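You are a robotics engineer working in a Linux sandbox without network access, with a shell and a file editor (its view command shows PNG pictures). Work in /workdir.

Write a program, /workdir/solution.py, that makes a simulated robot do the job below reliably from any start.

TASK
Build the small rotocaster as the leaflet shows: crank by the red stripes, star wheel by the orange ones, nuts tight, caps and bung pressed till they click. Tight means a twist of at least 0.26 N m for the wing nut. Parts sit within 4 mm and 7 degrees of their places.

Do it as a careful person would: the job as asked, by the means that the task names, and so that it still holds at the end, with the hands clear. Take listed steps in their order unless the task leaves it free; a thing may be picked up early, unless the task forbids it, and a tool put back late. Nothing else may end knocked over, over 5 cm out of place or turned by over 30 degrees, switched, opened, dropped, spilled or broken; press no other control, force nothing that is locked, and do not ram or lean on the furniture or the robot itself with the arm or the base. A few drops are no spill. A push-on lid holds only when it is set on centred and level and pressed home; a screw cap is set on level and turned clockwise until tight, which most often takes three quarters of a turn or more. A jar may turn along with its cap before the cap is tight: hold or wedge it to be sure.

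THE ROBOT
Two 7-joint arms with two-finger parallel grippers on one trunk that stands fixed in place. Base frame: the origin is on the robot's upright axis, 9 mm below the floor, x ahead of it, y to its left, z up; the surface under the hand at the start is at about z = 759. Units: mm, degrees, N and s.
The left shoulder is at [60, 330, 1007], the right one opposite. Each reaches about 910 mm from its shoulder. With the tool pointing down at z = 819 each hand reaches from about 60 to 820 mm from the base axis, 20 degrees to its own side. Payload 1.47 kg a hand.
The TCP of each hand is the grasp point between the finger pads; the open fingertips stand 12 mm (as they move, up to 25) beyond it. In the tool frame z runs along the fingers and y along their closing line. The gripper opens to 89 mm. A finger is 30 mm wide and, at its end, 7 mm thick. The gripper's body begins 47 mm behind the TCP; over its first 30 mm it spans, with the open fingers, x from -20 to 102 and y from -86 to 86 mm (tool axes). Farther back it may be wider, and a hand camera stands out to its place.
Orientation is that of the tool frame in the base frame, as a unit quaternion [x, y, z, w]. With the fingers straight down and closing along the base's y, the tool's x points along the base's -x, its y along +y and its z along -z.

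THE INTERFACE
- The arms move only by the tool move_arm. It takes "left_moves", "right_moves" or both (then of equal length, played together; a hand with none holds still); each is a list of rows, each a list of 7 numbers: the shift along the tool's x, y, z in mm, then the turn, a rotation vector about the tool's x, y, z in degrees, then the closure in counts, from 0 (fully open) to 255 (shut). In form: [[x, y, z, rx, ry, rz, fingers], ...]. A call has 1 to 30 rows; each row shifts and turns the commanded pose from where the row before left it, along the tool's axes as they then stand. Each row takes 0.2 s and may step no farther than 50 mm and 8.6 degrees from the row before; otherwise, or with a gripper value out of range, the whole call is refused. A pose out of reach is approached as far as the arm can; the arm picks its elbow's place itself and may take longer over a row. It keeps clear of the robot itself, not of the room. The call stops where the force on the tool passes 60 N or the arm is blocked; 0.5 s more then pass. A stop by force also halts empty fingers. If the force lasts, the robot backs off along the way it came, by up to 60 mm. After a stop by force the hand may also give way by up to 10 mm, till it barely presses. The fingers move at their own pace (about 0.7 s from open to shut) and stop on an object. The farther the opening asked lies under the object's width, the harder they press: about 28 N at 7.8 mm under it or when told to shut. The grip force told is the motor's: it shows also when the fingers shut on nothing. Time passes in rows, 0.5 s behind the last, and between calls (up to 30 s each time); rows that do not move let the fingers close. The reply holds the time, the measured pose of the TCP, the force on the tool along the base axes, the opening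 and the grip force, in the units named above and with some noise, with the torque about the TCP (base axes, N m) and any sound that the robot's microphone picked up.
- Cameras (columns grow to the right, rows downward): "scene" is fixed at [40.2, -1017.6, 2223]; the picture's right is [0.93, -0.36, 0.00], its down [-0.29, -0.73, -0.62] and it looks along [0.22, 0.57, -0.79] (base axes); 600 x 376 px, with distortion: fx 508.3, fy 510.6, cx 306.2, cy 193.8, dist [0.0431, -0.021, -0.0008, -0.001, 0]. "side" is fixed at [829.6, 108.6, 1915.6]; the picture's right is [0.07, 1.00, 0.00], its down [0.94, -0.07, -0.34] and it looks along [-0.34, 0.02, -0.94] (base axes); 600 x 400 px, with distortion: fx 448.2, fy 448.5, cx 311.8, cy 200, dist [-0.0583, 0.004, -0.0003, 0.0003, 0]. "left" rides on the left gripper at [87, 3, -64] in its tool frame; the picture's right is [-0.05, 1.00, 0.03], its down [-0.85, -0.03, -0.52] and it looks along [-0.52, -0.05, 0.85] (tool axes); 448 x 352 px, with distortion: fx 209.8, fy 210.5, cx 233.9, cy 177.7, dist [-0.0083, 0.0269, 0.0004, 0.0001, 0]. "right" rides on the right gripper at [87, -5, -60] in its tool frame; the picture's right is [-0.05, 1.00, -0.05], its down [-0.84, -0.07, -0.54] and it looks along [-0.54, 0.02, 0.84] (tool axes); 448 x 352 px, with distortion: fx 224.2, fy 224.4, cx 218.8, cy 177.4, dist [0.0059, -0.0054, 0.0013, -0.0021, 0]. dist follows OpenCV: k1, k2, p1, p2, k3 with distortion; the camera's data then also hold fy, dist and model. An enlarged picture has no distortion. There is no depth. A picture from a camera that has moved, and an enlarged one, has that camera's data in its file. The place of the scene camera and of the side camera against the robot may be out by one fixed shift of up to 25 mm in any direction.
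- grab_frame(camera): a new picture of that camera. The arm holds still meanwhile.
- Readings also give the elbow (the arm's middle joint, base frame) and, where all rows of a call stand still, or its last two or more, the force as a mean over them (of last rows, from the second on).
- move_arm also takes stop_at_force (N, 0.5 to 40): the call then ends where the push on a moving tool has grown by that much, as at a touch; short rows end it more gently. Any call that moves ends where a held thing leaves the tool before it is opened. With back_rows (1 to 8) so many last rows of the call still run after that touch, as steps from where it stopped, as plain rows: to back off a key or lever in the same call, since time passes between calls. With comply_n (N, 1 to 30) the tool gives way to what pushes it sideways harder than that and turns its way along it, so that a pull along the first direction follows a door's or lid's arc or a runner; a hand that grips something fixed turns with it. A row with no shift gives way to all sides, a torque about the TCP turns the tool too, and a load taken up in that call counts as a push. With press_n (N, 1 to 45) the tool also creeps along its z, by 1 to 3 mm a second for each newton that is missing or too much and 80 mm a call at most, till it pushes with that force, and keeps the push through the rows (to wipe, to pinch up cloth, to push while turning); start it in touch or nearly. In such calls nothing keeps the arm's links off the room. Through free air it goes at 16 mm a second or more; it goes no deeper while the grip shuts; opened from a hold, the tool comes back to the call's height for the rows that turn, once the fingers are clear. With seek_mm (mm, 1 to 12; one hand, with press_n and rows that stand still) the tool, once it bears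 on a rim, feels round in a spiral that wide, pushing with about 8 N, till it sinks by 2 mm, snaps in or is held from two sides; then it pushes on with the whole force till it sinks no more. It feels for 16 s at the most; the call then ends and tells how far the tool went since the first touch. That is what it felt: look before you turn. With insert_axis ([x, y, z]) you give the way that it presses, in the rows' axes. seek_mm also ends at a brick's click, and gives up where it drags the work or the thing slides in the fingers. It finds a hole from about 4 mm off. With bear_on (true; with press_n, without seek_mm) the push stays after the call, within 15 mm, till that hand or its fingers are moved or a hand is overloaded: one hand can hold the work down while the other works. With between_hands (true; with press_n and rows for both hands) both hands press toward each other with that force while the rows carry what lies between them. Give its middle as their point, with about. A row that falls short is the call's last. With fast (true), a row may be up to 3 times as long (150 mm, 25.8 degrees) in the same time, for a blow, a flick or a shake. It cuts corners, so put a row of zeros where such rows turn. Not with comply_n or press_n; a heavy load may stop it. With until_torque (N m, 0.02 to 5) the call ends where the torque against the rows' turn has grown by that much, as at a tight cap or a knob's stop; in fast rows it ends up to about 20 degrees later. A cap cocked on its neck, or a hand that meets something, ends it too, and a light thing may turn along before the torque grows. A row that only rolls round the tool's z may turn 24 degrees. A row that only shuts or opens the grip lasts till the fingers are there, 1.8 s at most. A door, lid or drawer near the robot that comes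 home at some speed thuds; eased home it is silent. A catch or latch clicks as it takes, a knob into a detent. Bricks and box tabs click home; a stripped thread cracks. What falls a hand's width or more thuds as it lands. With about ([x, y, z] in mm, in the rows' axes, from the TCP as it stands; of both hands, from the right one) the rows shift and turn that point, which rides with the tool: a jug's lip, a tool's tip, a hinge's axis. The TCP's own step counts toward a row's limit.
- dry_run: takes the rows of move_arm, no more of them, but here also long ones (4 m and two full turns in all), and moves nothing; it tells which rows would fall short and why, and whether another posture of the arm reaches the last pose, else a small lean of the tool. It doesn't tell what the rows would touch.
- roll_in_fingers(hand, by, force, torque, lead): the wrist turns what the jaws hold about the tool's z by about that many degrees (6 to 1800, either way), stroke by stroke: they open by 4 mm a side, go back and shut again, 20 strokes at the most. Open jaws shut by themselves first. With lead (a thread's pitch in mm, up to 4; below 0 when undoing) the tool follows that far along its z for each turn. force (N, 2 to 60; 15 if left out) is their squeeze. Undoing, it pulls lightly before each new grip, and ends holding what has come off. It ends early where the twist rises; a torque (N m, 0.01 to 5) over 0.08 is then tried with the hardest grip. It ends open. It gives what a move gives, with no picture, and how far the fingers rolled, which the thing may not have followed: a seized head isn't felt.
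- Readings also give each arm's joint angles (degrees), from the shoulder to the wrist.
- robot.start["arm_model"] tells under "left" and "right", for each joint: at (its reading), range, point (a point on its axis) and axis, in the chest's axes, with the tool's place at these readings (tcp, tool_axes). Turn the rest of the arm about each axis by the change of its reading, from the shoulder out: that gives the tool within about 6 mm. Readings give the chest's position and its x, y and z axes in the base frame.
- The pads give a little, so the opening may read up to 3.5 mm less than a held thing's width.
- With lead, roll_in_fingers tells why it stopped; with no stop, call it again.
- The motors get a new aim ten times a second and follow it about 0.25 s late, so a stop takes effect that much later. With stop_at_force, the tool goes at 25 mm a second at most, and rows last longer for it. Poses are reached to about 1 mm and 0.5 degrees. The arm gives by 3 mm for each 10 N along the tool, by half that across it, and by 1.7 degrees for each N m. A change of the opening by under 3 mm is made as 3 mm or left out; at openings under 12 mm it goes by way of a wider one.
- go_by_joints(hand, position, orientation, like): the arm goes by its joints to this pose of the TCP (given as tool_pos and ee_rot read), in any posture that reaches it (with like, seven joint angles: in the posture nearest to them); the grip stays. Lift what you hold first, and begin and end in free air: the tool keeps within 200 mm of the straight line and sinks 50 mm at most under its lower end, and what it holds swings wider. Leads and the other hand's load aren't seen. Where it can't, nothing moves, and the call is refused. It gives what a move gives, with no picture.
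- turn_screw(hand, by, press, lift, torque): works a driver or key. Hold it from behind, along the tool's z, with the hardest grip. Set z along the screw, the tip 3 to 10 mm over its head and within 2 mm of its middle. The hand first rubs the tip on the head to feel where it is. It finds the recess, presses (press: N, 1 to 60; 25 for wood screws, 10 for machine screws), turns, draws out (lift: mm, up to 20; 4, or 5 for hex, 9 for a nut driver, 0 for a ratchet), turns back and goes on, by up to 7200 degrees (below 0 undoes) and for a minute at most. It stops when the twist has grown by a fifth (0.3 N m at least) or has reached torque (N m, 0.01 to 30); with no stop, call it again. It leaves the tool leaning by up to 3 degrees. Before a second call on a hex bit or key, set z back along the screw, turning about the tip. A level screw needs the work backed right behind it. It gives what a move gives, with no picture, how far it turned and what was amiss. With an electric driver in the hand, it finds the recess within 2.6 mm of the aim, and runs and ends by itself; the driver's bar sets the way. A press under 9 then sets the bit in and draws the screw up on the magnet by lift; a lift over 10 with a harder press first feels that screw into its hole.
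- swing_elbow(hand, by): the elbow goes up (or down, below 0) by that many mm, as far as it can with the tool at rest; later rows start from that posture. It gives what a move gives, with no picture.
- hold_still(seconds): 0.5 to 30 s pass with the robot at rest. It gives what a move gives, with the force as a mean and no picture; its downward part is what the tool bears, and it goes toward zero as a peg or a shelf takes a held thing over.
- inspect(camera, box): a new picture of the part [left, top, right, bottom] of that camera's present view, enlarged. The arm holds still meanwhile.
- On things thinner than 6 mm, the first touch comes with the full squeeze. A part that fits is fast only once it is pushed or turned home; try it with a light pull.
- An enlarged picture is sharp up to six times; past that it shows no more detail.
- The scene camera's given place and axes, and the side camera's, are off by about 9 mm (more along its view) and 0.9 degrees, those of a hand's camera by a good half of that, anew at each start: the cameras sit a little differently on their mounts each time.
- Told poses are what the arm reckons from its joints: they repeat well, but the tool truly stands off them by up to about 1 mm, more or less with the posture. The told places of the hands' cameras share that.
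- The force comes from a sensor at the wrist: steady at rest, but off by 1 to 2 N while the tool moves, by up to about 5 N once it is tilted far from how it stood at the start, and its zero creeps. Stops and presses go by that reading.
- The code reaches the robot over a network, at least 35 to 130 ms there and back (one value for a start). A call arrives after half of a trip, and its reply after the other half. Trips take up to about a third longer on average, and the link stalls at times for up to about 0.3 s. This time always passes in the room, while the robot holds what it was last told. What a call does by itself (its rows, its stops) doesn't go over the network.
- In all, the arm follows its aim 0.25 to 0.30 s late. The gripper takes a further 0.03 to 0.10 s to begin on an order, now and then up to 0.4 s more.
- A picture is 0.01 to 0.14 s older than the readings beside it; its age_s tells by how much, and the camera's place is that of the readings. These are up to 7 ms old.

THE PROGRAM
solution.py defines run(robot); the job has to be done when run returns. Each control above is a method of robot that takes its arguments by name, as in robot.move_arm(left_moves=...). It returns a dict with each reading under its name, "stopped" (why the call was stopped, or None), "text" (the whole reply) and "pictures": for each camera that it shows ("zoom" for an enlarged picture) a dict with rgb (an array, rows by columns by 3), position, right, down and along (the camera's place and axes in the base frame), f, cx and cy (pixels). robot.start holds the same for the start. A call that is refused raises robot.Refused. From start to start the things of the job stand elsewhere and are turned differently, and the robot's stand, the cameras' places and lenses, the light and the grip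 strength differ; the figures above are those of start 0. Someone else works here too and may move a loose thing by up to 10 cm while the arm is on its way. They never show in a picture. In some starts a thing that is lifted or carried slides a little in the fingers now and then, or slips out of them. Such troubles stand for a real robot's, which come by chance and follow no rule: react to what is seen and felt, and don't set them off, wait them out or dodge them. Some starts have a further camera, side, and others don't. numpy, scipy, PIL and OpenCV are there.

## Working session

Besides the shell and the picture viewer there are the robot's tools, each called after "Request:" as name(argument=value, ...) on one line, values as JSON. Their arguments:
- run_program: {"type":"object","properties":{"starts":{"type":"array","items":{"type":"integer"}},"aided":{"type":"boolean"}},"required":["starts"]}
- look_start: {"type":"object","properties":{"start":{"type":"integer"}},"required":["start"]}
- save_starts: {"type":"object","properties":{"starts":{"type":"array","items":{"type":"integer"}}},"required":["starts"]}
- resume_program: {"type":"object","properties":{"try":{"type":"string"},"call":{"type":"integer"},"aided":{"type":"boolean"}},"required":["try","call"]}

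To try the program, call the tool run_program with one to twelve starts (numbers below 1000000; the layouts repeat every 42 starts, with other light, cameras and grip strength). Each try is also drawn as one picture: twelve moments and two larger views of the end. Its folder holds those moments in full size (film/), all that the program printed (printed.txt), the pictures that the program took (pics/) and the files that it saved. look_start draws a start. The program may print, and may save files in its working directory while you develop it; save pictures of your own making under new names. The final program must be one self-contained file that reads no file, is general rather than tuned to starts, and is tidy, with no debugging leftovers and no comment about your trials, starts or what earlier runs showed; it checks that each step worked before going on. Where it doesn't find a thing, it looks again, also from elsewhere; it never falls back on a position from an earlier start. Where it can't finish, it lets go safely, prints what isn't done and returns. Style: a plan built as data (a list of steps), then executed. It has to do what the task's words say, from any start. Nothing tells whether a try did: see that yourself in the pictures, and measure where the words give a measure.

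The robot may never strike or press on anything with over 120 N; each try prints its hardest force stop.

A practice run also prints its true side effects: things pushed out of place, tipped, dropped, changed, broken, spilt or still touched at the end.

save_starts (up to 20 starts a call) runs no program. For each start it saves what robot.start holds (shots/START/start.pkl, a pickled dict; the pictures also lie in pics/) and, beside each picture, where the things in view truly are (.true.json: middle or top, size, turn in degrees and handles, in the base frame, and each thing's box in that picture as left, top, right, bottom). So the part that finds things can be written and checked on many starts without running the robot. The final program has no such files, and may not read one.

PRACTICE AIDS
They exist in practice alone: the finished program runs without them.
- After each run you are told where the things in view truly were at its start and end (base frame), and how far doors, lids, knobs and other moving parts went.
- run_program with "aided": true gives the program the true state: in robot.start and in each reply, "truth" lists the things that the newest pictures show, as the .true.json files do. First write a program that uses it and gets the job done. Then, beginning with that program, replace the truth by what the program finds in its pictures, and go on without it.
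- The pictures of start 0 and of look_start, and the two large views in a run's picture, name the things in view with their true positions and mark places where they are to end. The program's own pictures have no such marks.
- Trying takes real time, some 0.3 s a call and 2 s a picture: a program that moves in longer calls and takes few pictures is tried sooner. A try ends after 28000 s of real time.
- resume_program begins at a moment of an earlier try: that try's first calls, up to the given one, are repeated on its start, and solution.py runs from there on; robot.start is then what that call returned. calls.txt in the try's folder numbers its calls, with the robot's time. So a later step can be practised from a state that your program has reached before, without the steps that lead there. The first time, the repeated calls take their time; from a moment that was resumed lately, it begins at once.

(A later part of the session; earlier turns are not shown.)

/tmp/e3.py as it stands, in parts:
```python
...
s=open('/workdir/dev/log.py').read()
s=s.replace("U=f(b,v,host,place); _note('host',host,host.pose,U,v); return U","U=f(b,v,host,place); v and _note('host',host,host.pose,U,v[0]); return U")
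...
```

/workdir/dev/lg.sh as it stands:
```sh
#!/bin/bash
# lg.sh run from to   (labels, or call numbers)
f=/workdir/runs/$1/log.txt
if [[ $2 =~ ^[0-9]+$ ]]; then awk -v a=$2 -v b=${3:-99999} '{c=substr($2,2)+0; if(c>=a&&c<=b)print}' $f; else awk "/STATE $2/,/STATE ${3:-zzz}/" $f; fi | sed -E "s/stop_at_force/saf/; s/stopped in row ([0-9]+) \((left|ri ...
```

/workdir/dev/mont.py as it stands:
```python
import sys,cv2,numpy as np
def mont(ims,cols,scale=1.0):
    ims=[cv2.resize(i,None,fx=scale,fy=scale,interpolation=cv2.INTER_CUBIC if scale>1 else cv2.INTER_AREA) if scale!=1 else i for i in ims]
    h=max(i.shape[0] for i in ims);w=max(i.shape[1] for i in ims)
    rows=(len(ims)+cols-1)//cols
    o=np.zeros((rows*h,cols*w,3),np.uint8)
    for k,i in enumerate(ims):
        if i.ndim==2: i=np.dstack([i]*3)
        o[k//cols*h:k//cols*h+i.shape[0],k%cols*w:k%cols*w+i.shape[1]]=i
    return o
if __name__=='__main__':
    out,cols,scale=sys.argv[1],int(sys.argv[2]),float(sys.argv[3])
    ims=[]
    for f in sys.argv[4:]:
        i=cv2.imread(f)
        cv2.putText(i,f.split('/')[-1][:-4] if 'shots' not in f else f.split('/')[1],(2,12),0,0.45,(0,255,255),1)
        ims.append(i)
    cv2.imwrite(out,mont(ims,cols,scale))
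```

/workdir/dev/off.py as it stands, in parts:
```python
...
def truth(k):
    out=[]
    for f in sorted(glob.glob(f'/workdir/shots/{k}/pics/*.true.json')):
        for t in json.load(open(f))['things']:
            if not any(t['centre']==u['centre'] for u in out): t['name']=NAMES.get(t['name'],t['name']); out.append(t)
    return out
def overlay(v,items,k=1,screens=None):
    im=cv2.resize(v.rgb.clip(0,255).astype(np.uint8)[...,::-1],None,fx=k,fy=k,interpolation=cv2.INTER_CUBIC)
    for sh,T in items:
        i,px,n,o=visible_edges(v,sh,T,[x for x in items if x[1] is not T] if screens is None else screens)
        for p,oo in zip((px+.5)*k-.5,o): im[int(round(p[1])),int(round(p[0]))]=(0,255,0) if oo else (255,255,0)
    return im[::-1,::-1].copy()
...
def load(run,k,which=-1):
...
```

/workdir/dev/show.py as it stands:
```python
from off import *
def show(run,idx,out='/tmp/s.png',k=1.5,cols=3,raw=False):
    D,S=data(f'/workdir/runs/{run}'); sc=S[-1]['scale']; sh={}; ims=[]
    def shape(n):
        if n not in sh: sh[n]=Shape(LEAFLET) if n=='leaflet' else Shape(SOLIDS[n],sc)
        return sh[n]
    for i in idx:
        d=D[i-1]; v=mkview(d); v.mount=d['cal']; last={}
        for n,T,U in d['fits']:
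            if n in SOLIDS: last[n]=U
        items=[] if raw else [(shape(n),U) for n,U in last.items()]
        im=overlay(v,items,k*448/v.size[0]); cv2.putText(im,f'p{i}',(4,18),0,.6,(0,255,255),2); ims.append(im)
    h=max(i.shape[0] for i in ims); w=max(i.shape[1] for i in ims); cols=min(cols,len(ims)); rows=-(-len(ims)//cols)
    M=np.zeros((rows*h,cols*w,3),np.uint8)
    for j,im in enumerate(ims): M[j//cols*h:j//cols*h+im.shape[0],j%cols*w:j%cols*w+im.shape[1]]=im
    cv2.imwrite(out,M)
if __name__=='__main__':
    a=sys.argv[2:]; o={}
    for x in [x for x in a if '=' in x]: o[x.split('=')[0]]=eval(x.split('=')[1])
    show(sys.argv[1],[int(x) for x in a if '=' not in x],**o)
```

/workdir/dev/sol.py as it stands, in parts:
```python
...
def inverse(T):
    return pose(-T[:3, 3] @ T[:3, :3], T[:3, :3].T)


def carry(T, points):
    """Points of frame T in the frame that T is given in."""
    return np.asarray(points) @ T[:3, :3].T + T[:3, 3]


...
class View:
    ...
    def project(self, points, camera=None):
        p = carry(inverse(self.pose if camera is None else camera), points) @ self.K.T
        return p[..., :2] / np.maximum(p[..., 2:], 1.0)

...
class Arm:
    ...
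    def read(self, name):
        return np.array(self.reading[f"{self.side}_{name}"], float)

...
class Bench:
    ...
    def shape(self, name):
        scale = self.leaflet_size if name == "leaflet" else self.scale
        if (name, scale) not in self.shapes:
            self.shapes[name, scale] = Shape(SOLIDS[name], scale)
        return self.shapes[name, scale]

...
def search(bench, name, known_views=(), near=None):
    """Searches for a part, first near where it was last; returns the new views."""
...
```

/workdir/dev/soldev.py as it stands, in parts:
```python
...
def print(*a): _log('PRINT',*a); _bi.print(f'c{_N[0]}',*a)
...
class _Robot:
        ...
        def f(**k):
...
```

View /tmp/s.png

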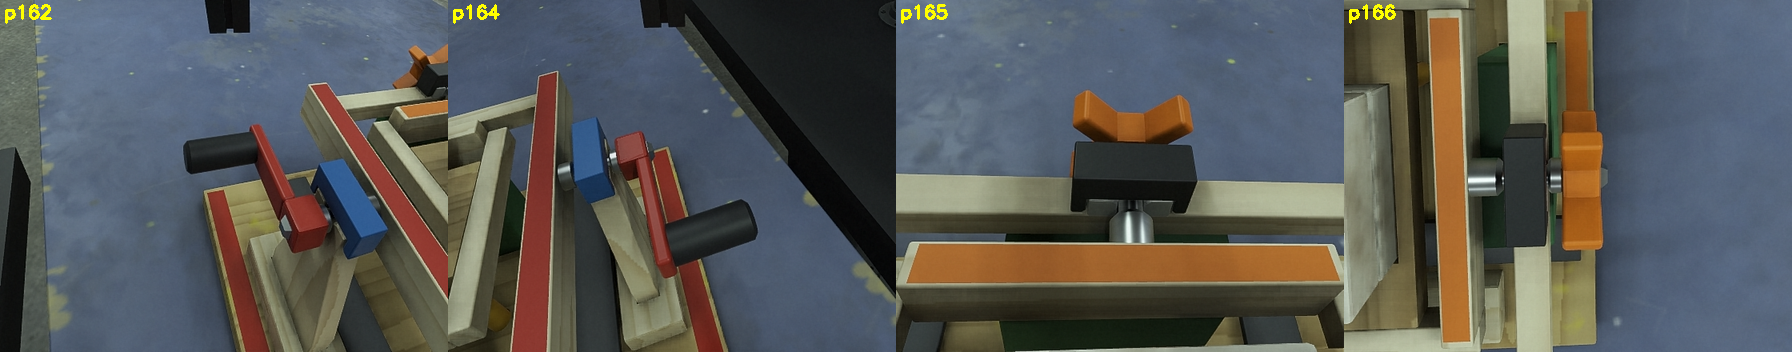

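```bash
cd /workdir; cat runs/037_start24/printed.txt; dev/lg.sh 037_start24 120 420 | grep -v "go_b\|(state)" | cut -c1-135 | awk 'NR<=400' | grep -v "^\[c[0-9]* p[0-9]*\] [lr] {p1}" | head -120
```

```text
c289 red-side upright: the upright won't go in
c420 outer frame: the outer frame has slipped out of the fingers
c444 outer frame: the outer frame has slipped out of the fingers
c466 outer frame: the outer frame has slipped out of the fingers
c624 plain-side upright's cap: the blue cap has shifted too far in the fingers
c872 crank: the fingers met something on their way round the crank
c881 crank: the fingers met something on their way round the crank
c1407 The rotocaster is built.
c1407 real 3507 cpu 170 pics 217
[c120 p36] l {saf: 3} TOUCH [445.6 188.3 877.4] F [. .7 -.7] M [-.09 .04 .] g 34.0
[c121 p36] l {p6} [446.2 188. 868.5] F [-.4 1.7 3.7] M [-.13 .23 -.03] g 34.0
[c121 p36] SHORT -1.48
[c124 p37] hand rest [. -. .3] [-. .1 .] sup .88
[c124 p37] host board [-.4 -.5 .1] [. . .] sup .82
[c130 p38] host board [.2 -.4 .] [. . -.1] sup .87
[c130 p38] CHECK 1 True [.1 -.2 .1 -.1 -.2 -.3]
[c130 p38] == STATE plain-side rest
[c130 p38] take rest left .08 [0, 0] w 34.13 [298. 593. 813.]
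[c133 p39] sight rest [. -.9 .] [. -. -.1] sup .84
[c145 p40] hand rest [-.6 . .7] [-.1 -.4 .] sup .94
[c146 p41] sight board [-.4 .2 -.] [. -. -.1] sup .82
[c150 p42] hand rest [-.1 . .3] [-. .1 -.] sup .91
[c150 p42] host board [-.8 -.5 -1.3] [. -. .] sup .91
[c155 p42] l {saf: 3} TOUCH [464.3 60.3 878.7] F [-.4 .6 .] M [-.14 .02 -.01] g 34.0
[c156 p42] l {p6} [464.8 60.7 869.9] F [-1.3 .5 -.1] M [-.17 .13 -.04] g 34.0
[c156 p42] SHORT -1.04
[c159 p43] hand rest [-. . .4] [. .1 .] sup .88
[c159 p43] host board [.3 -.7 -2.1] [.1 -. -.1] sup .92
[c165 p44] host board [.1 -.1 -.1] [-. -. .] sup .88
[c165 p44] CHECK 1 True [.4 -.5 .1 -. -.4 -.2]
[c165 p44] == STATE red-side upright
[c165 p44] take upright right .83 [7, 8] w 14.22 [716. -195. 832.]
[c169 p45] sight upright [.4 -.2 .1] [-.1 . .6] sup .79
[c180 p46] hand upright [-.5 -.3 28.1] [.4 2. -.2] sup .82
[c181 p47] sight board [.7 . .1] [-. . .1] sup .89
[c185 p48] hand upright [.9 -.2 .1] [.3 .5 -.2] sup .8
[c185 p48] host board [. -.2 .4] [. -. -.] sup .95
[c190 p48] r {saf: 3} TOUCH [332.3 105.3 954.4] F [-.2 .3 .1] M [-.01 -.05 -.01] g 14.3
[c191 p48] r {p6} [332.9 105.6 954.3] F [-.6 -.6 5.8] M [-.08 .05 .] g 14.3
[c191 p48] SHORT 35.76
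[c195 p49] hand upright [.8 -.5 6.8] [.1 -.5 .2] sup .78
[c195 p49] host board [-.2 -.1 .2] [. -. -.] sup .94
[c200 p49] r {saf: 3} TOUCH [333.3 103. 954.2] F [-.1 .4 .5] M [-.09 . .] g 14.3
[c201 p49] r {p6} [333.6 103.3 954.2] F [-1.2 -1.1 6.4] M [-.22 .06 .01] g 14.3
[c201 p49] SHORT 28.75
[c205 p50] hand upright [-.1 .1 .] [-.3 .5 .] sup .78
[c205 p50] host board [-.2 -.5 .2] [. . -.] sup .95
[c209 p50] r {saf: 3} TOUCH [333.5 103. 954.5] F [.3 .5 .4] M [-.04 .02 .] g 14.3
[c210 p50] r {p6} [333.8 103.3 954.5] F [-.6 -1.2 6.2] M [-.18 .15 .02] g 14.3
[c210 p50] SHORT 28.92
[c214 p51] hand upright [-.7 .1 .8] [.4 1.6 -.5] sup .89
[c214 p51] host board [-.2 -.1 .2] [. -. -.] sup .95
[c218 p51] r {saf: 3} TOUCH [331.9 108.1 954.7] F [-.4 .3 .2] M [-.05 -.04 .] g 14.3
[c219 p51] r {p6} [332.2 108.4 954.7] F [-1.3 -1. 6.3] M [-.2 .03 .] g 14.3
[c219 p51] SHORT 28.32
[c223 p52] hand upright [-.3 -.1 -.] [.1 -.6 -.] sup .89
[c223 p52] host board [. -. .2] [. -. -.] sup .96
[c228 p52] r {saf: 3} TOUCH [331.3 107.3 954.5] F [.1 .4 .3] M [. -.01 .] g 14.3
[c229 p52] r {p6} [331.8 107.8 954.6] F [-.5 -.3 5.6] M [. .03 .] g 14.3
[c229 p52] SHORT 28.15
[c233 p53] hand upright [-.3 .3 1.1] [-.1 1.7 .1] sup .89
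[c233 p53] host board [-.1 -.2 .2] [. -. -.] sup .94
[c235 p53] r {saf: 3} TOUCH [332.6 109.3 955.2] F [. .7 .2] M [-.07 -.02 .] g 14.3
[c236 p53] r {p6} [332.9 109.7 955.2] F [-.5 -.9 6.5] M [-.21 .14 .01] g 14.3
[c236 p53] SHORT 27.78
[c240 p54] hand upright [-.2 -.3 -.6] [.9 1.2 -.2] sup .83
[c240 p54] host board [.2 -. .2] [. -. -.] sup .97
[c245 p54] r {saf: 3} TOUCH [331. 110.1 955.2] F [. .2 -.4] M [.02 -.04 .] g 14.3
[c246 p54] r {p6} [331.3 110.6 955.2] F [-.4 -.9 5.4] M [-.08 .04 .] g 14.3
[c246 p54] SHORT 28.39
[c250 p55] hand upright [2.1 -.9 -.2] [.8 1.6 .1] sup .66
[c250 p55] host board [-.1 -.1 .4] [. -. -.] sup .94
[c255 p55] r {saf: 3} TOUCH [329.2 114.1 955.4] F [-.2 .7 .1] M [-.08 -.04 -.01] g 14.3
[c256 p55] r {p6} [329.6 114.6 955.3] F [-.6 -1. 6.6] M [-.21 .11 -.01] g 14.3
[c256 p55] SHORT 29.06
[c260 p56] hand upright [-.4 -.3 -.1] [.3 -.4 .] sup .66
[c260 p56] host board [-.1 -.1 .2] [. -. -.] sup .93
[c263 p56] r {saf: 3} TOUCH [328.7 110.6 955.2] F [.2 .5 -.1] M [-.07 .01 .] g 14.3
[c264 p56] r {p6} [328.8 110.9 955.2] F [-.5 -.4 5.3] M [-.17 .03 -.01] g 14.3
[c264 p56] SHORT 28.93
[c268 p57] hand upright [1. .4 .7] [-. 1.2 -1.9] sup .72
[c268 p57] host board [.2 .1 .1] [. -. -.] sup .93
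[c270 p57] r {saf: 3} TOUCH [329.9 114.5 955.3] F [-.1 .6 .2] M [-.07 -.01 .] g 14.3
[c271 p57] r {p6} [329.9 114.8 955.3] F [-.8 -.4 6.] M [-.21 .02 -.01] g 14.3
[c271 p57] SHORT 28.3
[c275 p58] hand upright [.6 -.8 -.1] [.6 -.1 .1] sup .63
[c275 p58] host board [-.1 -.1 .6] [. -. -.] sup .95
[c277 p58] r {saf: 3} TOUCH [329.9 111. 955.1] F [.2 .2 .5] M [-.03 .02 .] g 14.3
[c278 p58] r {p6} [329.8 111.5 955.5] F [-.5 -.5 5.9] M [-.18 .01 -.01] g 14.3
[c278 p58] SHORT 29.1
[c282 p59] hand upright [1.6 -. .1] [-.1 .9 -.2] sup .62
[c282 p59] host board [-. -.3 .2] [. . -.] sup .94
[c285 p59] r {saf: 3} TOUCH [327.3 112.8 955.2] F [-.2 .6 .2] M [-.09 -.04 .] g 14.3
[c286 p59] r {p6} [327.3 113.2 955.2] F [-.6 -.2 5.7] M [-.22 . -.02] g 14.3
[c286 p59] SHORT 28.38
[c289 p59] PRINT red-side upright: the upright wont go in
[c291 p59] set_down [340. -175. 763.]
[c293 p60] hand upright [-13.3 2.1 -3.6] [-2.3 -9.2 2.1] sup .88
[c296 p60] r {saf: 2.5} TOUCH [335.1 -175.9 912.9] F [-.1 .8 .3] M [-.1 -.02 .01] g 14.3
[c309 p63] take upright left .43 [8, 7] w 14.22 [340. -174. 824.]
[c312 p64] sight upright [.6 -.6 .1] [-.2 -. 1.3] sup .86
[c322 p65] hand upright [.4 .1 .3] [-.4 .4 .] sup .83
[c323 p66] sight board [.1 .4 .] [. -. -.1] sup .88
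[c327 p67] hand upright [-.3 -.1 .1] [.1 .1 -.] sup .83
[c327 p67] host board [-.3 .1 .] [-. -. -.] sup .97
[c332 p67] l {saf: 3} TOUCH [333. 107.9 920.7] F [-.9 .4 -.4] M [-.13 .06 -.04] g 14.3
[c333 p67] l {p6} [332.8 107.9 909.6] F [-.2 .7 -.2] M [-.11 . -.01] g 14.3
[c336 p67] l {saf: 3} TOUCH [332.5 108.3 889.5] F [-.2 .1 .6] M [-.18 -.06 -.01] g 14.3
[c337 p67] l {p6} [333. 108.1 889.5] F [-1.8 2.1 6.6] M [-.1 .1 -.05] g 14.3
[c337 p67] SHORT -.29
[c340 p68] hand upright [.6 .2 .3] [. .2 .] sup .85
[c340 p68] host board [-.1 .1 -.4] [. -. -.] sup .91
[c346 p69] host board [-.1 .1 -.2] [. -. -.] sup .9
[c346 p69] CHECK 1 True [.1 1.2 -.6 .8 -.1 -.]
[c346 p69] == STATE plain-side upright
[c346 p69] take upright right 2.77 [15, 15] w 14.22 [713. -138. 832.]
[c350 p70] sight upright [-1. -. -.3] [-.1 . .4] sup .78
[c358 p71] hand upright [-1.1 -.1 .4] [-.2 .4 -.] sup .89
[c359 p72] sight board [. .5 .] [-. . .1] sup .89
[c363 p73] hand upright [-.1 . .] [. -.1 .] sup .8
[c363 p73] host board [-.2 -.1 .] [. . .] sup .9
[c368 p73] r {saf: 3} TOUCH [577.3 141.2 922.] F [-.1 .4 -.1] M [-.07 .03 .] g 14.3
[c369 p73] r {p6} [578. 141.3 921.8] F [-2. -1. 6.8] M [-.17 .19 .02] g 14.3
[c369 p73] SHORT 30.82
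[c373 p74] hand upright [.5 -.3 .2] [.3 .4 .] sup .8
[c373 p74] host board [-1.1 -.2 -.3] [. . .] sup .93
[c378 p74] r {saf: 3} TOUCH [577.7 140.5 921.1] F [-.7 1.6 .2] M [. .12 -.01] g 14.3
[c379 p74] r {p6} [577.7 140.6 920.9] F [-2.1 2. 5.4] M [-.15 .21 -.05] g 14.3
[c379 p74] SHORT 29.76
```

```bash
cd /workdir; dev/lg.sh 037_start24 400 520 | grep -v "(state)" | grep -v go_b | cut -c1-150 | head -40; for c in 418 419 420 443 444 465 466; do grep -A3 "^$c " runs/037_start24/texts.txt | tr '\n' ' ' | sed -E "s/'(like|orientation)': \[[^]]*\]//g; s/(left|right)_(ee_rot|joint angles|elbow)[^]]*\]//g; s/right_tool.*//" | cut -c1-420; echo; done;  dev/lg.sh 037_start24 862 900 | grep -v go_b | cut -c1-150
```

```text
[c400 p75] r {p1} [576.6 138.9 890.5] F [.5 3. 1.5] M [-.01 -.11 .01] g 14.3
[c402 p76] hand upright [-.7 .1 -.2] [.1 -.2 .] sup .81
[c402 p76] host board [-.2 -.2 -.2] [. -. -.] sup .92
[c408 p77] host board [-. . -.2] [. . -.] sup .88
[c408 p77] CHECK 1 True [.4 -.1 .1 . -. .5]
[c408 p77] == STATE outer frame
[c408 p77] take outer frame left .86 [0, 0] w 13.46 [671. 485. 770.]
[c413 p78] sight outer frame [.3 1.1 -.] [-. -. -.2] sup .82
[c420 p78] l {} stopped in row 2 (left hand): the held thing left the tool; the commanded pose is now the measured one [668.6 583.7 839.9] F [.1 .8 .6
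[c420 p78] PRINT outer frame: the outer frame has slipped out of the fingers
[c428 p81] cand outer frame True (0.7, [668, 476, 757])
[c434 p84] examine outer frame .69 [671.1 485. 770.4] [. -. 1.]
[c434 p84] take outer frame left .46 [0, 0] w 13.46 [671. 485. 770.]
[c437 p85] sight outer frame [. -. .] [. -. -.] sup .82
[c444 p85] l {} stopped in row 4 (left hand): the held thing left the tool; the commanded pose is now the measured one [598.3 396.2 817.8] F [.1 .9 .5
[c444 p85] PRINT outer frame: the outer frame has slipped out of the fingers
[c452 p88] cand outer frame True (0.7, [667, 476, 757])
[c458 p91] examine outer frame .68 [670.8 484.7 770.2] [. -. 1.]
[c458 p91] take outer frame left .46 [0, 0] w 13.46 [671. 485. 770.]
[c461 p92] sight outer frame [-.3 .2 -.] [-. . .] sup .83
[c466 p92] l {} stopped in row 4 (left hand): the held thing left the tool; the commanded pose is now the measured one [664.2 369.4 818.1] F [.4 .7 .3
[c466 p92] PRINT outer frame: the outer frame has slipped out of the fingers
[c474 p95] cand outer frame True (0.7, [668, 473, 757])
[c480 p98] examine outer frame .69 [671.5 482. 770.5] [. -. 1.]
[c480 p98] take outer frame left .46 [0, 0] w 13.46 [672. 482. 770.]
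[c483 p99] sight outer frame [.3 -.5 -.] [. -. .] sup .84
[c494 p100] hand outer frame [-.5 .1 3.1] [-.3 1.9 -.] sup .84
[c495 p101] sight board [-.9 .7 .] [-. -. -.] sup .84
[c499 p102] hand outer frame [. .1 4.2] [-.3 4. -.] sup .82
[c499 p102] host board [-.2 -.1 .2] [. -. .] sup .84
[c501 p102] l {saf: 3} TOUCH [360.7 72.6 913.2] F [.5 .5 .3] M [-.11 .24 -.01] g 13.2
[c502 p102] l {p6} [361.1 72.3 912.9] F [. 1.3 4.6] M [.03 .34 -.01] g 13.2
[c502 p102] SHORT .35
[c503 p102] l {p1} [360.6 72.6 913.1] F [.6 .5 -.1] M [-.13 .24 .] g 13.2
[c505 p103] hand outer frame [. -. .3] [-.2 -.1 .] sup .79
[c505 p103] host board [1. -.1 -.3] [. -. -.1] sup .81
[c511 p104] host board [-.1 . .2] [. . -.] sup .85
[c511 p104] CHECK 1 True [-.5 1.3 .4 -.3 -.1 .]
[c511 p104] == STATE inner frame
[c511 p104] take inner frame left 2.8 [0, 0] w 11.47 [410. 417. 790.]
418 move_arm {}   clock: 602.2 left_tool_pos: [668.5, 583.6, 787.8]  

419 move_arm {}   clock: 603.6 left_tool_pos: [669.3, 584.0, 817.3]  

420 move_arm {}   clock: 604.6 left_tool_pos: [668.6, 583.7, 839.9]  

443 move_arm {}   clock: 643.9 left_tool_pos: [597.9, 396.2, 787.8]  

444 move_arm {}   clock: 645.5 left_tool_pos: [598.3, 396.2, 817.8]  

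465 move_arm {}   clock: 681.4 left_tool_pos: [664.1, 369.9, 788.0]  

466 move_arm {}   clock: 683.0 left_tool_pos: [664.2, 369.4, 818.1]  

[c867 p151] sight crank [-.6 .3 -.] [. -. -.1] sup .81
[c872 p151] l {saf: 5} TOUCH [305.2 -27.4 793.5] F [-.1 -.3 .1] M [.05 .05 -.02] g 23.2
[c872 p151] PRINT crank: the fingers met something on their way round the crank
[c874 p151] (state)
[c874 p151] take crank left 3.61 [0, 0] w 16.88 [302. -53. 765.]
[c877 p152] sight crank [.4 .2 -.] [. . .1] sup .76
[c881 p152] l {saf: 5} TOUCH [304.5 -26.5 793.7] F [.1 .2 .3] M [.04 .01 -.03] g 23.2
[c881 p152] PRINT crank: the fingers met something on their way round the crank
[c883 p152] (state)
[c883 p152] take crank left 5.02 [0, 0] w 16.88 [302. -53. 765.]
[c886 p153] sight crank [.5 .2 .] [. -. -.2] sup .82
[c897 p154] hand crank [-1.6 1.2 .6] [. -2.4 .3] sup .71
[c898 p155] sight outer frame [. .2 .] [-. -. .2] sup .82
```

```bash
cd /workdir; for r in runs/02[6-9]_* runs/031_* runs/034_* runs/037_*; do s=$(grep -h "slipped\|shifted\|won't\|didn't\|met some\|missed\|doesn't\|isn't\|can't" $r/printed.txt | sed -E 's/^c[0-9]+ [^:]*: the //; s/ has slipped out of the fingers/-SLIP/; s/ isn.t where it was/-moved/; s/ has shifted.*/-shift/; s/fingers met something on their way round the/met/; s/ /_/g' | uniq -c | awk '{printf "%s%s ", $2, ($1>1?"x"$1:"")}'); echo "$(basename $r | sed s/_start/:/) $s" | cut -c1-170; done | awk 'NF>1'
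```

```text
026:10 black_cap-moved blue_cap_doesn't_sit_in_its_place 
026:3 peg_won't_go_in inner_frame_doesn't_sit_in_its_place inner_frame_met_something_on_its_way_down met_inner_framex2 inner_frame_met_something_on_its_way_down inner_fra
026:6 black_cap_met_something_on_its_way_down right_hand_can't_get_to_its_place black_cap_won't_go_in crank-shiftx2 
026:7 rest-SLIP upright_won't_go_in crank-shift 
026:8 black_cap-movedx2 
026:9 wing_nut-moved 
027:14 c167_the_base_board_can't_be_made_out 
027:15 outer_frame-moved 
027:16 c163_the_base_board_can't_be_made_out 
027:17 c167_the_base_board_can't_be_made_out 
027:18 upper_mould-moved 
027:19 upright-moved 
027:3 fingers_missed_the_wing_nut 
028:1 crank-moved 
028:14 black_cap-moved outer_frame-moved crank_won't_go_in 
028:16 outer_frame-moved outer_frame_met_something_on_its_way_down bung_didn't_click 
028:17 inner_frame_doesn't_sit_in_its_place inner_frame_won't_go_in blue_cap_won't_go_in blue_cap_doesn't_sit_in_its_place 
028:18 bung_doesn't_sit_in_its_place 
028:5 fingers_missed_the_blue_cap blue_cap-moved 
031:17 crank-moved 
031:46 black_cap_doesn't_sit_in_its_place wing_nut-SLIP 
031:48 fingers_missed_the_crank crank-moved 
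031:49 outer_frame-moved wing_nut-SLIP 
031:50 black_cap-SLIP black_cap-moved 
034:100 rest-SLIP batten-SLIP 
034:102 rest-SLIP 
034:103 black_cap_won't_go_inx5 
034:85 upright_won't_go_in outer_frame-moved 
034:87 peg_doesn't_sit_in_its_place 
034:89 fingers_missed_the_blue_cap 
034:95 fingers_missed_the_batten 
034:99 outer_frame-moved blue_cap_doesn't_sit_in_its_place lower_mould_doesn't_sit_in_its_place 
037:22 outer_frame-moved blue_cap_didn't_click wing_nut-SLIPx2 
037:24 upright_won't_go_in outer_frame-SLIPx3 blue_cap-shift met_crankx2 
037:25 crank_won't_go_in 
037:26 outer_frame-moved 
037:27 lower_mould-SLIP 
```

```bash
cd /workdir; cat > dev/rd.py <<'E'
import sys,re
t=open(f'/workdir/runs/{sys.argv[1]}/texts.txt').read(); s=sys.argv[2]
B={int(m.split()[0]):m for m in re.split(r'\n(?=\d+ [a-z_]+ \{)',t)}
for a in sys.argv[3:]:
    lo,hi=(a.split('-')*2)[:2]
    for c in range(int(lo),int(hi)+1):
        print(c,B[c].split()[1][:4],*[(re.search(f'{s}_{k}: (.*)',B[c]) or [0,''])[1].replace(', ',' ') for k in('tool_pos','contact_force','moment','finger_gap','grasp_force')],(re.search('heard.*',B[c]) or [''])[0][:50])
E
python3 dev/rd.py 037_start24 left 417-420 442-444 464-466 486-493; for k in 20 21 23 25; do grep -h "hand outer" runs/037_start$k/log.txt | head -2 | cut -d']' -f2-; done
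```

```text
417 move [668.6 583.8 786.9] [0.0 0.7 0.6] [-0.1 0.02 -0.01] 32.7 0.0 
418 move [668.5 583.6 787.8] [-0.1 0.5 0.6] [-0.18 -0.01 -0.08] 13.2 27.5 
419 move [669.3 584.0 817.3] [-0.1 0.8 -0.9] [0.03 0.0 -0.01] 13.2 28.4 
420 move [668.6 583.7 839.9] [0.1 0.8 0.6] [-0.12 0.01 -0.02] 0.0 22.6 
442 move [597.9 396.2 787.7] [0.2 0.8 0.8] [-0.11 0.05 -0.01] 33.5 0.1 
443 move [597.9 396.2 787.8] [0.3 1.0 0.6] [-0.09 -0.05 -0.03] 13.2 28.0 
444 move [598.3 396.2 817.8] [0.1 0.9 0.5] [-0.12 0.02 -0.03] 0.0 22.7 
464 move [664.2 370.0 787.8] [0.2 0.9 0.8] [-0.13 0.03 -0.02] 33.5 0.0 
465 move [664.1 369.9 788.0] [0.6 0.9 0.7] [-0.21 -0.04 -0.03] 13.2 28.1 
466 move [664.2 369.4 818.1] [0.4 0.7 0.3] [-0.1 0.07 -0.01] 0.0 22.2 
486 move [670.5 581.2 817.7] [0.3 0.6 0.3] [-0.09 0.06 -0.01] 33.2 0.1 
487 move [669.9 581.2 819.3] [0.3 0.6 0.3] [-0.08 0.05 -0.01] 33.2 0.1 
488 move [669.2 581.1 789.1] [0.2 0.8 0.4] [-0.12 0.05 -0.02] 33.2 0.1 
489 move [670.3 580.5 789.5] [0.7 0.8 0.2] [-0.05 -0.06 0.0] 13.2 28.3 
490 move [669.9 580.6 819.3] [0.3 0.5 -1.2] [0.07 0.04 -0.02] 13.2 28.2 
491 move [669.5 581.5 842.2] [0.1 0.6 -1.0] [0.05 0.02 -0.02] 13.2 27.6 
492 go_b [425.1 98.7 1000.0] [0.3 0.8 -1.2] [-0.22 0.12 -0.02] 13.2 27.6 
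493 move [360.7 75.0 983.4] [0.3 0.9 -1.1] [-0.21 0.17 -0.02] 13.2 27.7 
    hand outer frame [-2.   0.6  0.2] [ 0.  -0.4  0.2] sup 0.85
    hand outer frame [-0.3 -0.   0.2] [ 0.1 -0.  -0. ] sup 0.82
    hand outer frame [-0.2  0.2  0.2] [-0.1 -0.2  0. ] sup 0.83
    hand outer frame [0.2 0.1 3. ] [-0.3 -2.7 -0. ] sup 0.83
    hand outer frame [-0.8 -0.   1.2] [-0.4 -0.3  0. ] sup 0.84
    hand outer frame [-0.2 -0.   0.4] [-0.2 -0.2 -0. ] sup 0.85
    hand outer frame [-0.1  0.2  0.6] [0.2 0.1 0.1] sup 0.84
    hand outer frame [-0.2  0.   0.3] [ 0.1 -0.2  0. ] sup 0.79
```

```bash
cd /workdir; cat runs/037_start25/printed.txt | head -2; dev/lg.sh 037_start25 crank "star wheel" | grep -v "go_b\|(state)\|{p1}\|host outer" | awk '/STATE star/{exit} {print}' | cut -c1-120 | awk 'NR<=22 || /take|PRINT|CHECK|set_down/'; echo; grep -h "passed\|60 N\|blocked" runs/037_start*/log.txt | cut -c1-130 | head -20
```

```text
c689 crank: the crank won't go in
c1279 The rotocaster is built.
[c546 p100] == STATE crank
[c546 p100] take crank left .61 [0, 0] w 17.9 [308. -35. 767.]
[c550 p101] sight crank [.1 .2 -.] [. -. .5] sup .78
[c562 p102] hand crank [-.9 .5 .6] [.2 .1 .2] sup .76
[c563 p103] sight outer frame [2.2 1.2 .] [-. -. .3] sup .74
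[c567 p104] hand crank [-1.4 1.8 1.6] [-.2 -.3 -.2] sup .71
[c570 p104] l {saf: 3} TOUCH [584.6 204. 926.8] F [-.2 1.1 -.2] M [.04 -.02 -.09] g 17.7
[c571 p104] l {p7} [584.9 203.4 927.] F [.5 6.8 .4] M [.13 .04 -.37] g 17.7
[c571 p104] SHORT 17.42
[c575 p105] hand crank [-.1 .1 .1] [. . .] sup .71
[c577 p105] l {saf: 3} TOUCH [585.5 203.5 927.2] F [. 1.1 .1] M [.01 -.01 -.07] g 17.7
[c578 p105] l {p7} [586. 203.1 927.2] F [.2 6.6 .5] M [.15 .02 -.37] g 17.7
[c578 p105] SHORT 18.17
[c582 p106] hand crank [. . .] [. .1 -.] sup .74
[c584 p106] l {saf: 3} TOUCH [585. 203.5 926.5] F [. 1.2 -.1] M [. . -.07] g 17.7
[c585 p106] l {p7} [585.2 203.1 926.6] F [-.3 6.8 .9] M [.13 .04 -.38] g 17.7
[c585 p106] SHORT 18.78
[c589 p107] hand crank [-.1 .1 .1] [. . -.] sup .66
[c591 p107] l {saf: 3} TOUCH [585.8 203.6 928.4] F [.2 1.1 -.3] M [.05 .02 -.08] g 17.7
[c592 p107] l {p7} [586.3 202.9 928.6] F [-.2 6.7 .4] M [.15 .06 -.4] g 17.7
[c595 p107] l {saf: 3} TOUCH [586.4 203.3 928.2] F [. 1.3 -.1] M [.03 -.03 -.08] g 17.7
[c596 p107] l {p7} [586.4 202.8 928.4] F [1.4 7. .2] M [.15 -.01 -.36] g 17.7
[c689 p115] PRINT crank: the crank wont go in
[c691 p115] set_down [298. 1. 773.]
[c711 p119] take crank left 2.61 [0, 0] w 17.9 [327. -26. 767.]
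[c807 p131] CHECK 1 True [2.4 .2 -1.3 2.8 .7 -.3]

[2888s c1208 p195]    move r {'press_n': 45.0} -> stopped in row 3 (right hand): the force on the tool passed its limit at 65 N (t
[856s c434 p80]    move l {'press_n': 35.9} -> stopped in row 5 (left hand): the force on the tool passed its limit at 60 N (the r
[2829s c1109 p162]    move r {'press_n': 36.1} -> stopped in row 3 (right hand): the force on the tool passed its limit at 60 N (t
```

```bash
cd /workdir; dev/lg.sh 037_start25 567 807 | grep "SHORT\|{p7}\|host outer\|take" | cut -c1-100 | awk '/host/{h=$5" "$6" "$7" s"$NF} /p7/{p=$5" "$6" "$7} /SHORT/{print $1,$2,p,$4,h} /take/{print}'; dev/lg.sh 037_start29 425 440 | cut -c1-190; cd dev; python3 show.py 037_start25 103 104 123 128 k=1 cols=4
```

```text
[c571 p104] [584.9 203.4 927.] 17.42 frame [-2.4 -. s.83
[c578 p105] [586. 203.1 927.2] 18.17 frame [-1.5 -.3 s.81
[c585 p106] [585.2 203.1 926.6] 18.78 frame [-.9 -.2 s.85
[c596 p107] [586.4 202.8 928.4] 18.59 frame [-1. -.2 s.85
[c610 p108] [586.4 203.2 927.2] 18.18 frame [-1.8 -. s.78
[c617 p109] [584.8 203.1 928.] 18.01 frame [-1.8 . s.77
[c630 p110] [584.8 202.8 925.5] 18.02 frame [-1.5 -.2 s.79
[c637 p111] [586.3 203. 929.5] 18.46 frame [-1.4 .1 s.81
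[c651 p112] [586.2 202.6 925.7] 18.11 frame [-1.5 -.2 s.81
[c658 p113] [584.9 202.9 929.4] 18.67 frame [-1.2 .2 s.82
[c672 p114] [584.8 202.5 927.4] 17.87 frame [-1.6 .2 s.78
[c686 p115] [587.2 202.2 928.8] 18.4 frame [-.9 -. s.85
[c711 p119] take crank left 2.61 [0, 0] w 17.9 [327. -26. 767.]
[c738 p123] [587.2 202.2 928.8] 18.55 frame [-1.6 -.2 s.89
[c748 p124] [587.2 202.2 928.8] 18.19 frame [-1.8 -.6 s.78
[c758 p125] [587.2 202.2 928.8] 18.58 frame [-1.9 -.5 s.8
[c768 p126] [587.2 202.2 928.8] 18.39 frame [-2. -.7 s.79
[c777 p127] [587.2 202.2 928.8] 18.2 frame [-2.1 -.6 s.82
[c789 p128] [587.2 202.2 928.8] 17.87 frame [-2.2 -.6 s.79
[c798 p129] [587.2 202.2 928.8] -1.01 frame [-2.2 -.5 s.77
[c807 p131] take star wheel right 25.75 [30, 60] w 42.64 [819. -386. 765.]
[c425 p80] go_b l
[c430 p80] l {saf: 4} TOUCH [705.6 -4.4 945.7] F [.4 .3 .9] M [-.01 .1 .01] g .0
[c431 p80] l {p11} [706.9 -4.6 945.6] F [-.9 1.1 11.5] M [-.01 .22 .] g .0
[c432 p80] l {p19} [707.4 -4.8 945.4] F [-2.7 2.7 19.9] M [.05 .29 -.01] g .0
[c433 p80] l {p27} [707.1 -4.7 945.3] F [-1.8 2.7 27.4] M [.03 .34 -.02] g .0
[c434 p80] l {p35} stopped in row 5 (left hand): the force on the tool passed its limit at 60 N (the readings are from after the {heard: snap} [708.1 -5.1 944.8] F [.1 1.1 1.3] M [-.04 .13 -
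[c435 p80] l {p1} [708. -5.1 944.8] F [.6 .6 .4] M [-.05 .12 -.01] g .0
[c440 p81] host upright [-.4 .6 -1.3] [-.1 -.2 -.1] sup .79
[c440 p81] CHECK 1 True [-.1 -.3 -1.8 -.2 -.3 -.3]
[c440 p81] == STATE plain-side uprights cap
[c440 p81] take black cap right 21.99 [30, 60] w 39.89 [541. -356. 755.]
```

View /tmp/s.png

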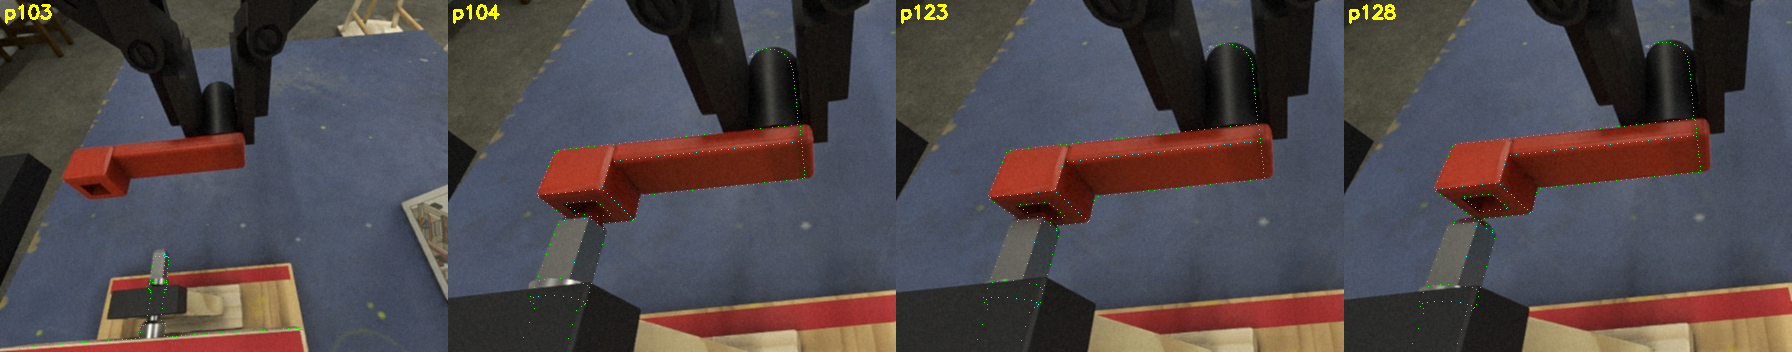

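```bash
cd /workdir; cat src/c_vision.py | sed -n 1,204p | awk '/^def visible_edges/,0'; for r in runs/031_* runs/034_* runs/037_*; do awk -v r=${r#runs/} '/STATE/{s=($0~/crank/ && !d)?"c":($0~/star/ && !d)?"s":""; if($0~/lower mould/)d=1} /SHORT/&&s{n[s]++} s=="c"&&/hand crank/&&k++<2{sub(/.*hand crank/,"");sub(/\].*\]/,"]");gsub(/ +/," ");h=h $0} s=="c"&&/take/{t=$8 $9 int($11)} END{print r,n["c"],n["s"],t,h}' $r/log.txt; done | sed 's/_start/:/; s/sup //g; s/0\././g'
```

```text
def visible_edges(view, shape, T, screens=(), most=10000):
    """Edge points that the view should show: indices, pixels, outward normals, is on the outline."""
    eye = carry(inverse(T), view.eye)
    facing = np.einsum("nkj,nj->nk", shape.sides, unit(eye - shape.points))
    outline = (facing.max(1) > 0) & (facing.min(1) <= 0)
    points = carry(T, shape.points)
    pixels = view.project(points)
    crease = ~shape.smooth & (facing.min(1) > 0.12)
    index = np.flatnonzero((outline | crease) & view.shows(pixels, 3))
    index = index[::len(index) // most + 1]
    lifted = carry(T, shape.points[index] + (BEVEL + 0.05) * shape.sides[index].sum(1))
    index = index[unhidden(lifted, view.eye, [(shape, T), *view.screens, *screens])]
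    pixels = pixels[index]
    along = unit(view.project(carry(T, shape.points[index] + 0.1 * shape.tangents[index])) - pixels)
    normals = along[:, ::-1] * [1, -1]
    front = shape.sides[index, facing[index].argmax(1)]
    inward = np.cross(front, shape.tangents[index])
    inward *= -np.sign((inward * shape.sides[index].sum(1)).sum(1))[:, None]
    inside = view.project(carry(T, shape.points[index] + 0.1 * inward)) - pixels
    normals *= np.where((normals * inside).sum(1) > 0, -1, 1)[:, None]
    return index, pixels, normals, outline[index]


def edge_profiles(view, pixels, normals, steps):
    """How strong an edge lies at each inner step along the normals: in light, and in grey levels."""
    along = normals[:, None, None, ::-1] * [1, -1] * np.array([-2.5, -1, 1, 2.5])[:, None, None]
    strips = sample(view.light, pixels[:, None, None] + along + normals[:, None, None] * steps[:, None])
    one, other = (strips[:, 0] + strips[:, 1]) / 2, (strips[:, 2] + strips[:, 3]) / 2
    agreement = np.einsum("nsc,nsc->ns", one[:, 2:] - one[:, :-2], other[:, 2:] - other[:, :-2])
    contrast = np.sqrt(np.maximum(agreement, 0))
    return contrast, contrast / (2 * np.sqrt((one + other)[:, 1:-1] @ np.full(3, 1 / 6)))


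def find_edges(view, pixels, normals, reach):
    """For each pixel, how far along its normal the likeliest edge lies, and that edge's contrast."""
    if not len(pixels):
        return np.zeros((2, 0))
    steps = np.arange(-int(reach) - 2, int(reach) + 3)
    contrast, levels = edge_profiles(view, pixels, normals, steps)
    before, here, after = contrast[:, :-2], contrast[:, 1:-1], contrast[:, 2:]
    steps, levels = steps[2:-2], ((here >= before) & (here > after)) * levels[:, 1:-1]
    rows, best = np.arange(len(pixels)), (levels / (levels + 12) * np.exp(-(steps / reach) ** 2)).argmax(1)
    before, here, after = before[rows, best], here[rows, best], after[rows, best]
    fine = np.clip((after - before) / np.maximum(2 * (2 * here - before - after), 1e-6), -0.5, 0.5)
    return steps[best] + fine, levels[rows, best]


def edge_motions(view, shape, T, frame, screens, most):
    """Visible edge pixels, their normals, and how far each moves per mm or degree that the frame moves."""
    index, pixels, normals, _ = visible_edges(view, shape, T, screens, most)
    points, axes = carry(T, shape.points[index]), frame[:3, :3].T[:, None]
    moves = np.concatenate([axes + 0 * points, np.radians(np.cross(axes, points - frame[:3, 3]))])
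    return pixels, normals, ((view.project(points + moves * 1e-3) - pixels) * normals).sum(-1).T * 1e3


def rough_step(shape, T, views, frame, spread, screens, slack):
    """The move, in units of the spread, that brings the most edges onto edges up to `slack` mm away."""
    profiles, motions, half = [], [], 24
    for view in views:
        pixels, normals, motion = edge_motions(view, shape, T, frame, screens, 60 + 150 // len(views))
        if len(pixels):
            stride = max(slack / view.grain(carry(T, shape.middle)) / half, 0.6)
            levels = edge_profiles(view, pixels, normals, np.arange(-half - 1, half + 2) * stride)[1]
            profiles.append(levels / (levels + 12))
            motions.append(motion * spread / stride)
    best, random = np.zeros((1, 6)), np.random.default_rng(0)
    for width, blur in ((1, 4), (0.5, 3), (0.3, 2), (0.17, 1), (0.1, 1), (0.05, 0)) if profiles else ():
        wide = cv2.blur(cv2.dilate(np.vstack(profiles), np.ones((1, blur | 1))), (2 * blur + 1, 1))
        trials = np.vstack([best, np.resize(best, (500, 6)) + random.normal(0, 0.6 * width, (500, 6))])
        at = np.clip(trials @ np.vstack(motions).T + half + 0.5, 0, 2 * half).astype(int)
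        scores = wide[np.arange(len(wide)), at].mean(1) - 0.008 * (trials ** 2).sum(1)
        best = trials[np.argsort(-scores)[:15]]
    return best[0]


def fit(shape, T, views, spread, screens=(), slack=0.0, axes=np.eye(3), pivot=None):
    """The pose near T at which the shape's edges lie best on those in the pictures.

    spread tells how far it may be shifted along the axes and turned about them round the pivot;
    slack, in mm, how far to search for edges that may be more than a millimetre off.
    """
    frame = pose(carry(T, shape.middle) if pivot is None else pivot, axes)
    within, spread = inverse(frame) @ T, np.array(spread, float)
    views = [view for view in views if view.shows(view.project(carry(T, shape.skin))).any()]
    x = rough_step(shape, T, views, frame, spread, screens, slack) if slack else np.zeros(6)
    for reach in (1.5 + slack / 10, 1 + slack / 30, 0.6, None):
        moved = frame @ nudged(np.eye(4), x * spread)
        T = moved @ within
        if reach is None or not views:
            return T
        rows = []
        for view in views:
            pixels, normals, motion = edge_motions(view, shape, T, moved, screens, 400)
            grain = view.grain(carry(T, shape.middle))
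            noise, pixel_reach = np.hypot(0.35, 0.15 / grain), np.clip(reach / grain, 2, 20)
            offsets, contrast = find_edges(view, pixels, normals, pixel_reach)
            weights = np.clip((contrast - 2) / 10, 0, 1) * min(1, 40 / (len(pixels) + 1)) / noise ** 2
            rows.append(np.c_[motion * spread, offsets, weights, np.tile([2 * noise, pixel_reach], (len(pixels), 1))])
        J, (offsets, weights, finest, widest) = np.vstack(rows)[:, :6], np.vstack(rows)[:, 6:].T
        step = np.zeros(6)
        for k in range(1, 9):
            w = weights / (1 + ((J @ step - offsets) / np.maximum(finest, widest / k)) ** 2) ** 2
            step = np.linalg.solve(J.T @ (J * w[:, None]) + np.eye(6), J.T @ (w * offsets) - x)
        x = x + step


def on_table(slack, turning=5):
    """The spread of a thing that may have been pushed about, but lies as it lay."""
    return [slack, slack, 0.001, 0.001, 0.001, turning]


def support(shape, T, views, screens=()):
    """The share of the shape's visible edges that the pictures do show; all directions count alike."""
    borne, total = 0.0, 3.0
    for view in views:
        _, pixels, normals, outline = visible_edges(view, shape, T, screens, 400)
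        tolerance = np.hypot(0.9, 0.4 / view.grain(carry(T, shape.middle)))
        offsets, contrast = find_edges(view, pixels, normals, 2 * tolerance)
        crowding = ((normals @ normals.T) ** 4).mean(1) if len(pixels) else 1
        weights = np.where(outline, 0.5, 0.25) / np.maximum(crowding, 0.12)
        borne += weights @ (np.clip((contrast - 1) / 3, 0, 1) / (1 + (offsets / tolerance) ** 4))
        total += weights.sum()
    return borne / total
031:14 1 1 [0,0]17  [-.7 . .2] .82 [ .2 -. -.1] .78
031:17 1 1 [22,22]17  [-.1 -.3 -.5] .79 [ .3 .1 -.4] .72
031:42 1 1 [0,0]16  [-1.4 .8 .5] .77 [-.2 .4 .2] .72
031:44 1 1 [0,0]17  [-1.2 .6 .4] .7 [.4 .1 . ] .86
031:46 1 1 [0,0]17  [-1.6 .3 .2] .71 [-.9 .5 .6] .68
031:48 1 1 [8,7]18  [-.7 .8 .5] .77 [-.3 .3 .2] .76
031:49 1 1 [15,15]16  [-1.1 .8 .8] .75 [-.2 -.8 .2] .72
031:50    
031:51 1 1 [8,7]18  [-2.7 1.1 1. ] .75 [-.5 .4 .5] .73
031:52 1 1 [22,23]16  [ .2 . -. ] .79 [-. -.1 -. ] .8
034:100 1 1 [8,7]18  [-1. -.3 . ] .76 [ .2 .2 -.2] .8
034:102 1 1 [0,0]19  [-.6 .3 . ] .8 [ .3 -. -.2] .83
034:103 1 1 [0,0]17  [-.2 -.1 .5] .89 [-. -. -.] .84
034:85 1 1 [0,0]19  [-.6 .2 -.7] .85 [ .1 . -. ] .81
034:87    
034:89 1 1 [23,23]17  [-.3 -.3 .3] .8 [ .1 .2 -.3] .78
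034:95 1 1 [0,0]18  [-.5 .1 -.2] .9 [ .1 . -.1] .84
034:96 1 1 [15,15]17  [-.3 -.2 .3] .8 [-.3 -.1 .1] .8
034:97 1 1 [0,0]18  [-1.6 1.2 .8] .72 [-.3 -.4 . ] .89
034:99 1 1 [2,0]18  [ .4 . -.3] .78 [-.3 -.1 .5] .8
037:20 1 1 [0,0]18  [-1.5 1.1 .6] .73 [-.1 .1 .1] .72
037:21 1 1 [0,0]17  [-.6 -.2 -.2] .85 [-.1 . . ] .83
037:22 1 1 [23,23]17  [ .3 -.7 -.3] .85 [-.3 . .1] .72
037:23 1 1 [0,0]16  [-.2 -.2 -.2] .68 [ . -. .] .66
037:24 1 1 [0,0]16  [-1.6 1.2 .6] .71 [-.3 .3 .3] .69
037:25 19 1 [0,0]17  [-.9 .5 .6] .76 [-1.4 1.8 1.6] .71
037:26 1 1 [0,0]17  [-.8 .4 .7] .73 [-.6 .5 .5] .69
037:27 1 1 [7,8]18  [-.9 -. . ] .72 [.1 . . ] .74
037:28 1 1 [0,0]18  [-1.2 -.2 .1] .82 [ .2 -.1 -.1] .83
037:29 1 1 [22,22]18  [-.4 -.8 -.4] .72 [-.1 . . ] .7
037:30    
037:31 1 1 [30,30]17  [ .1 -.2 -.1] .69 [.1 . . ] .75
```

```bash
cd /workdir/dev; cat > cr.py <<'E'
from off import *
ims=[]
for run,k in((37,25),(37,24),(37,21),(37,29)):
    b,V=load(run,k,'crank'); D=[i for i,d in enumerate(list.__iter__(V)) if d['hold'] is not None and any(f[0]=='crank' for f in d['fits'])]
    v=V[D[1]]; f=[f for f in V[D[0]].d['fits'] if f[0]=='crank'][0]; hold0=inverse(V[D[0]].carrier)@f[1]
    sh=b.shape('crank'); T=v.carrier@hold0; px=v.project(carry(T,sh.vertices)); lo=np.maximum(px.min(0)-12,0).astype(int); hi=(px.max(0)+12).astype(int); K=2
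    im=overlay(v,[(sh,T)],K)[::-1,::-1][lo[1]*K:hi[1]*K,lo[0]*K:hi[0]*K][::-1,::-1]
    c=np.zeros((420,680,3),np.uint8); im=im[:420,:680]; c[:im.shape[0],:im.shape[1]]=im; ims.append(c)
cv2.imwrite('/tmp/s.png',np.vstack([np.hstack(ims[:2]),np.hstack(ims[2:])]))
for k in range(8):
    t=truth(k); print([ (np.array(u['size'])/t[0]['size'][0]*339.8).round(1) for u in t if u['name']=='crank'],end=' ')
E
python3 cr.py
```

```text
[array([53.6, 70.7, 18.2])] [array([53.8, 70.6, 17.6])] [array([53.9, 71.2, 18.3])] [array([53.6, 70.7, 18.2])] [array([54.4, 70.8, 18.5])] [array([53.7, 71.3, 17.6])] [array([53.6, 70.8, 18.2])] [array([54.3, 71.4, 18.1])] 
```

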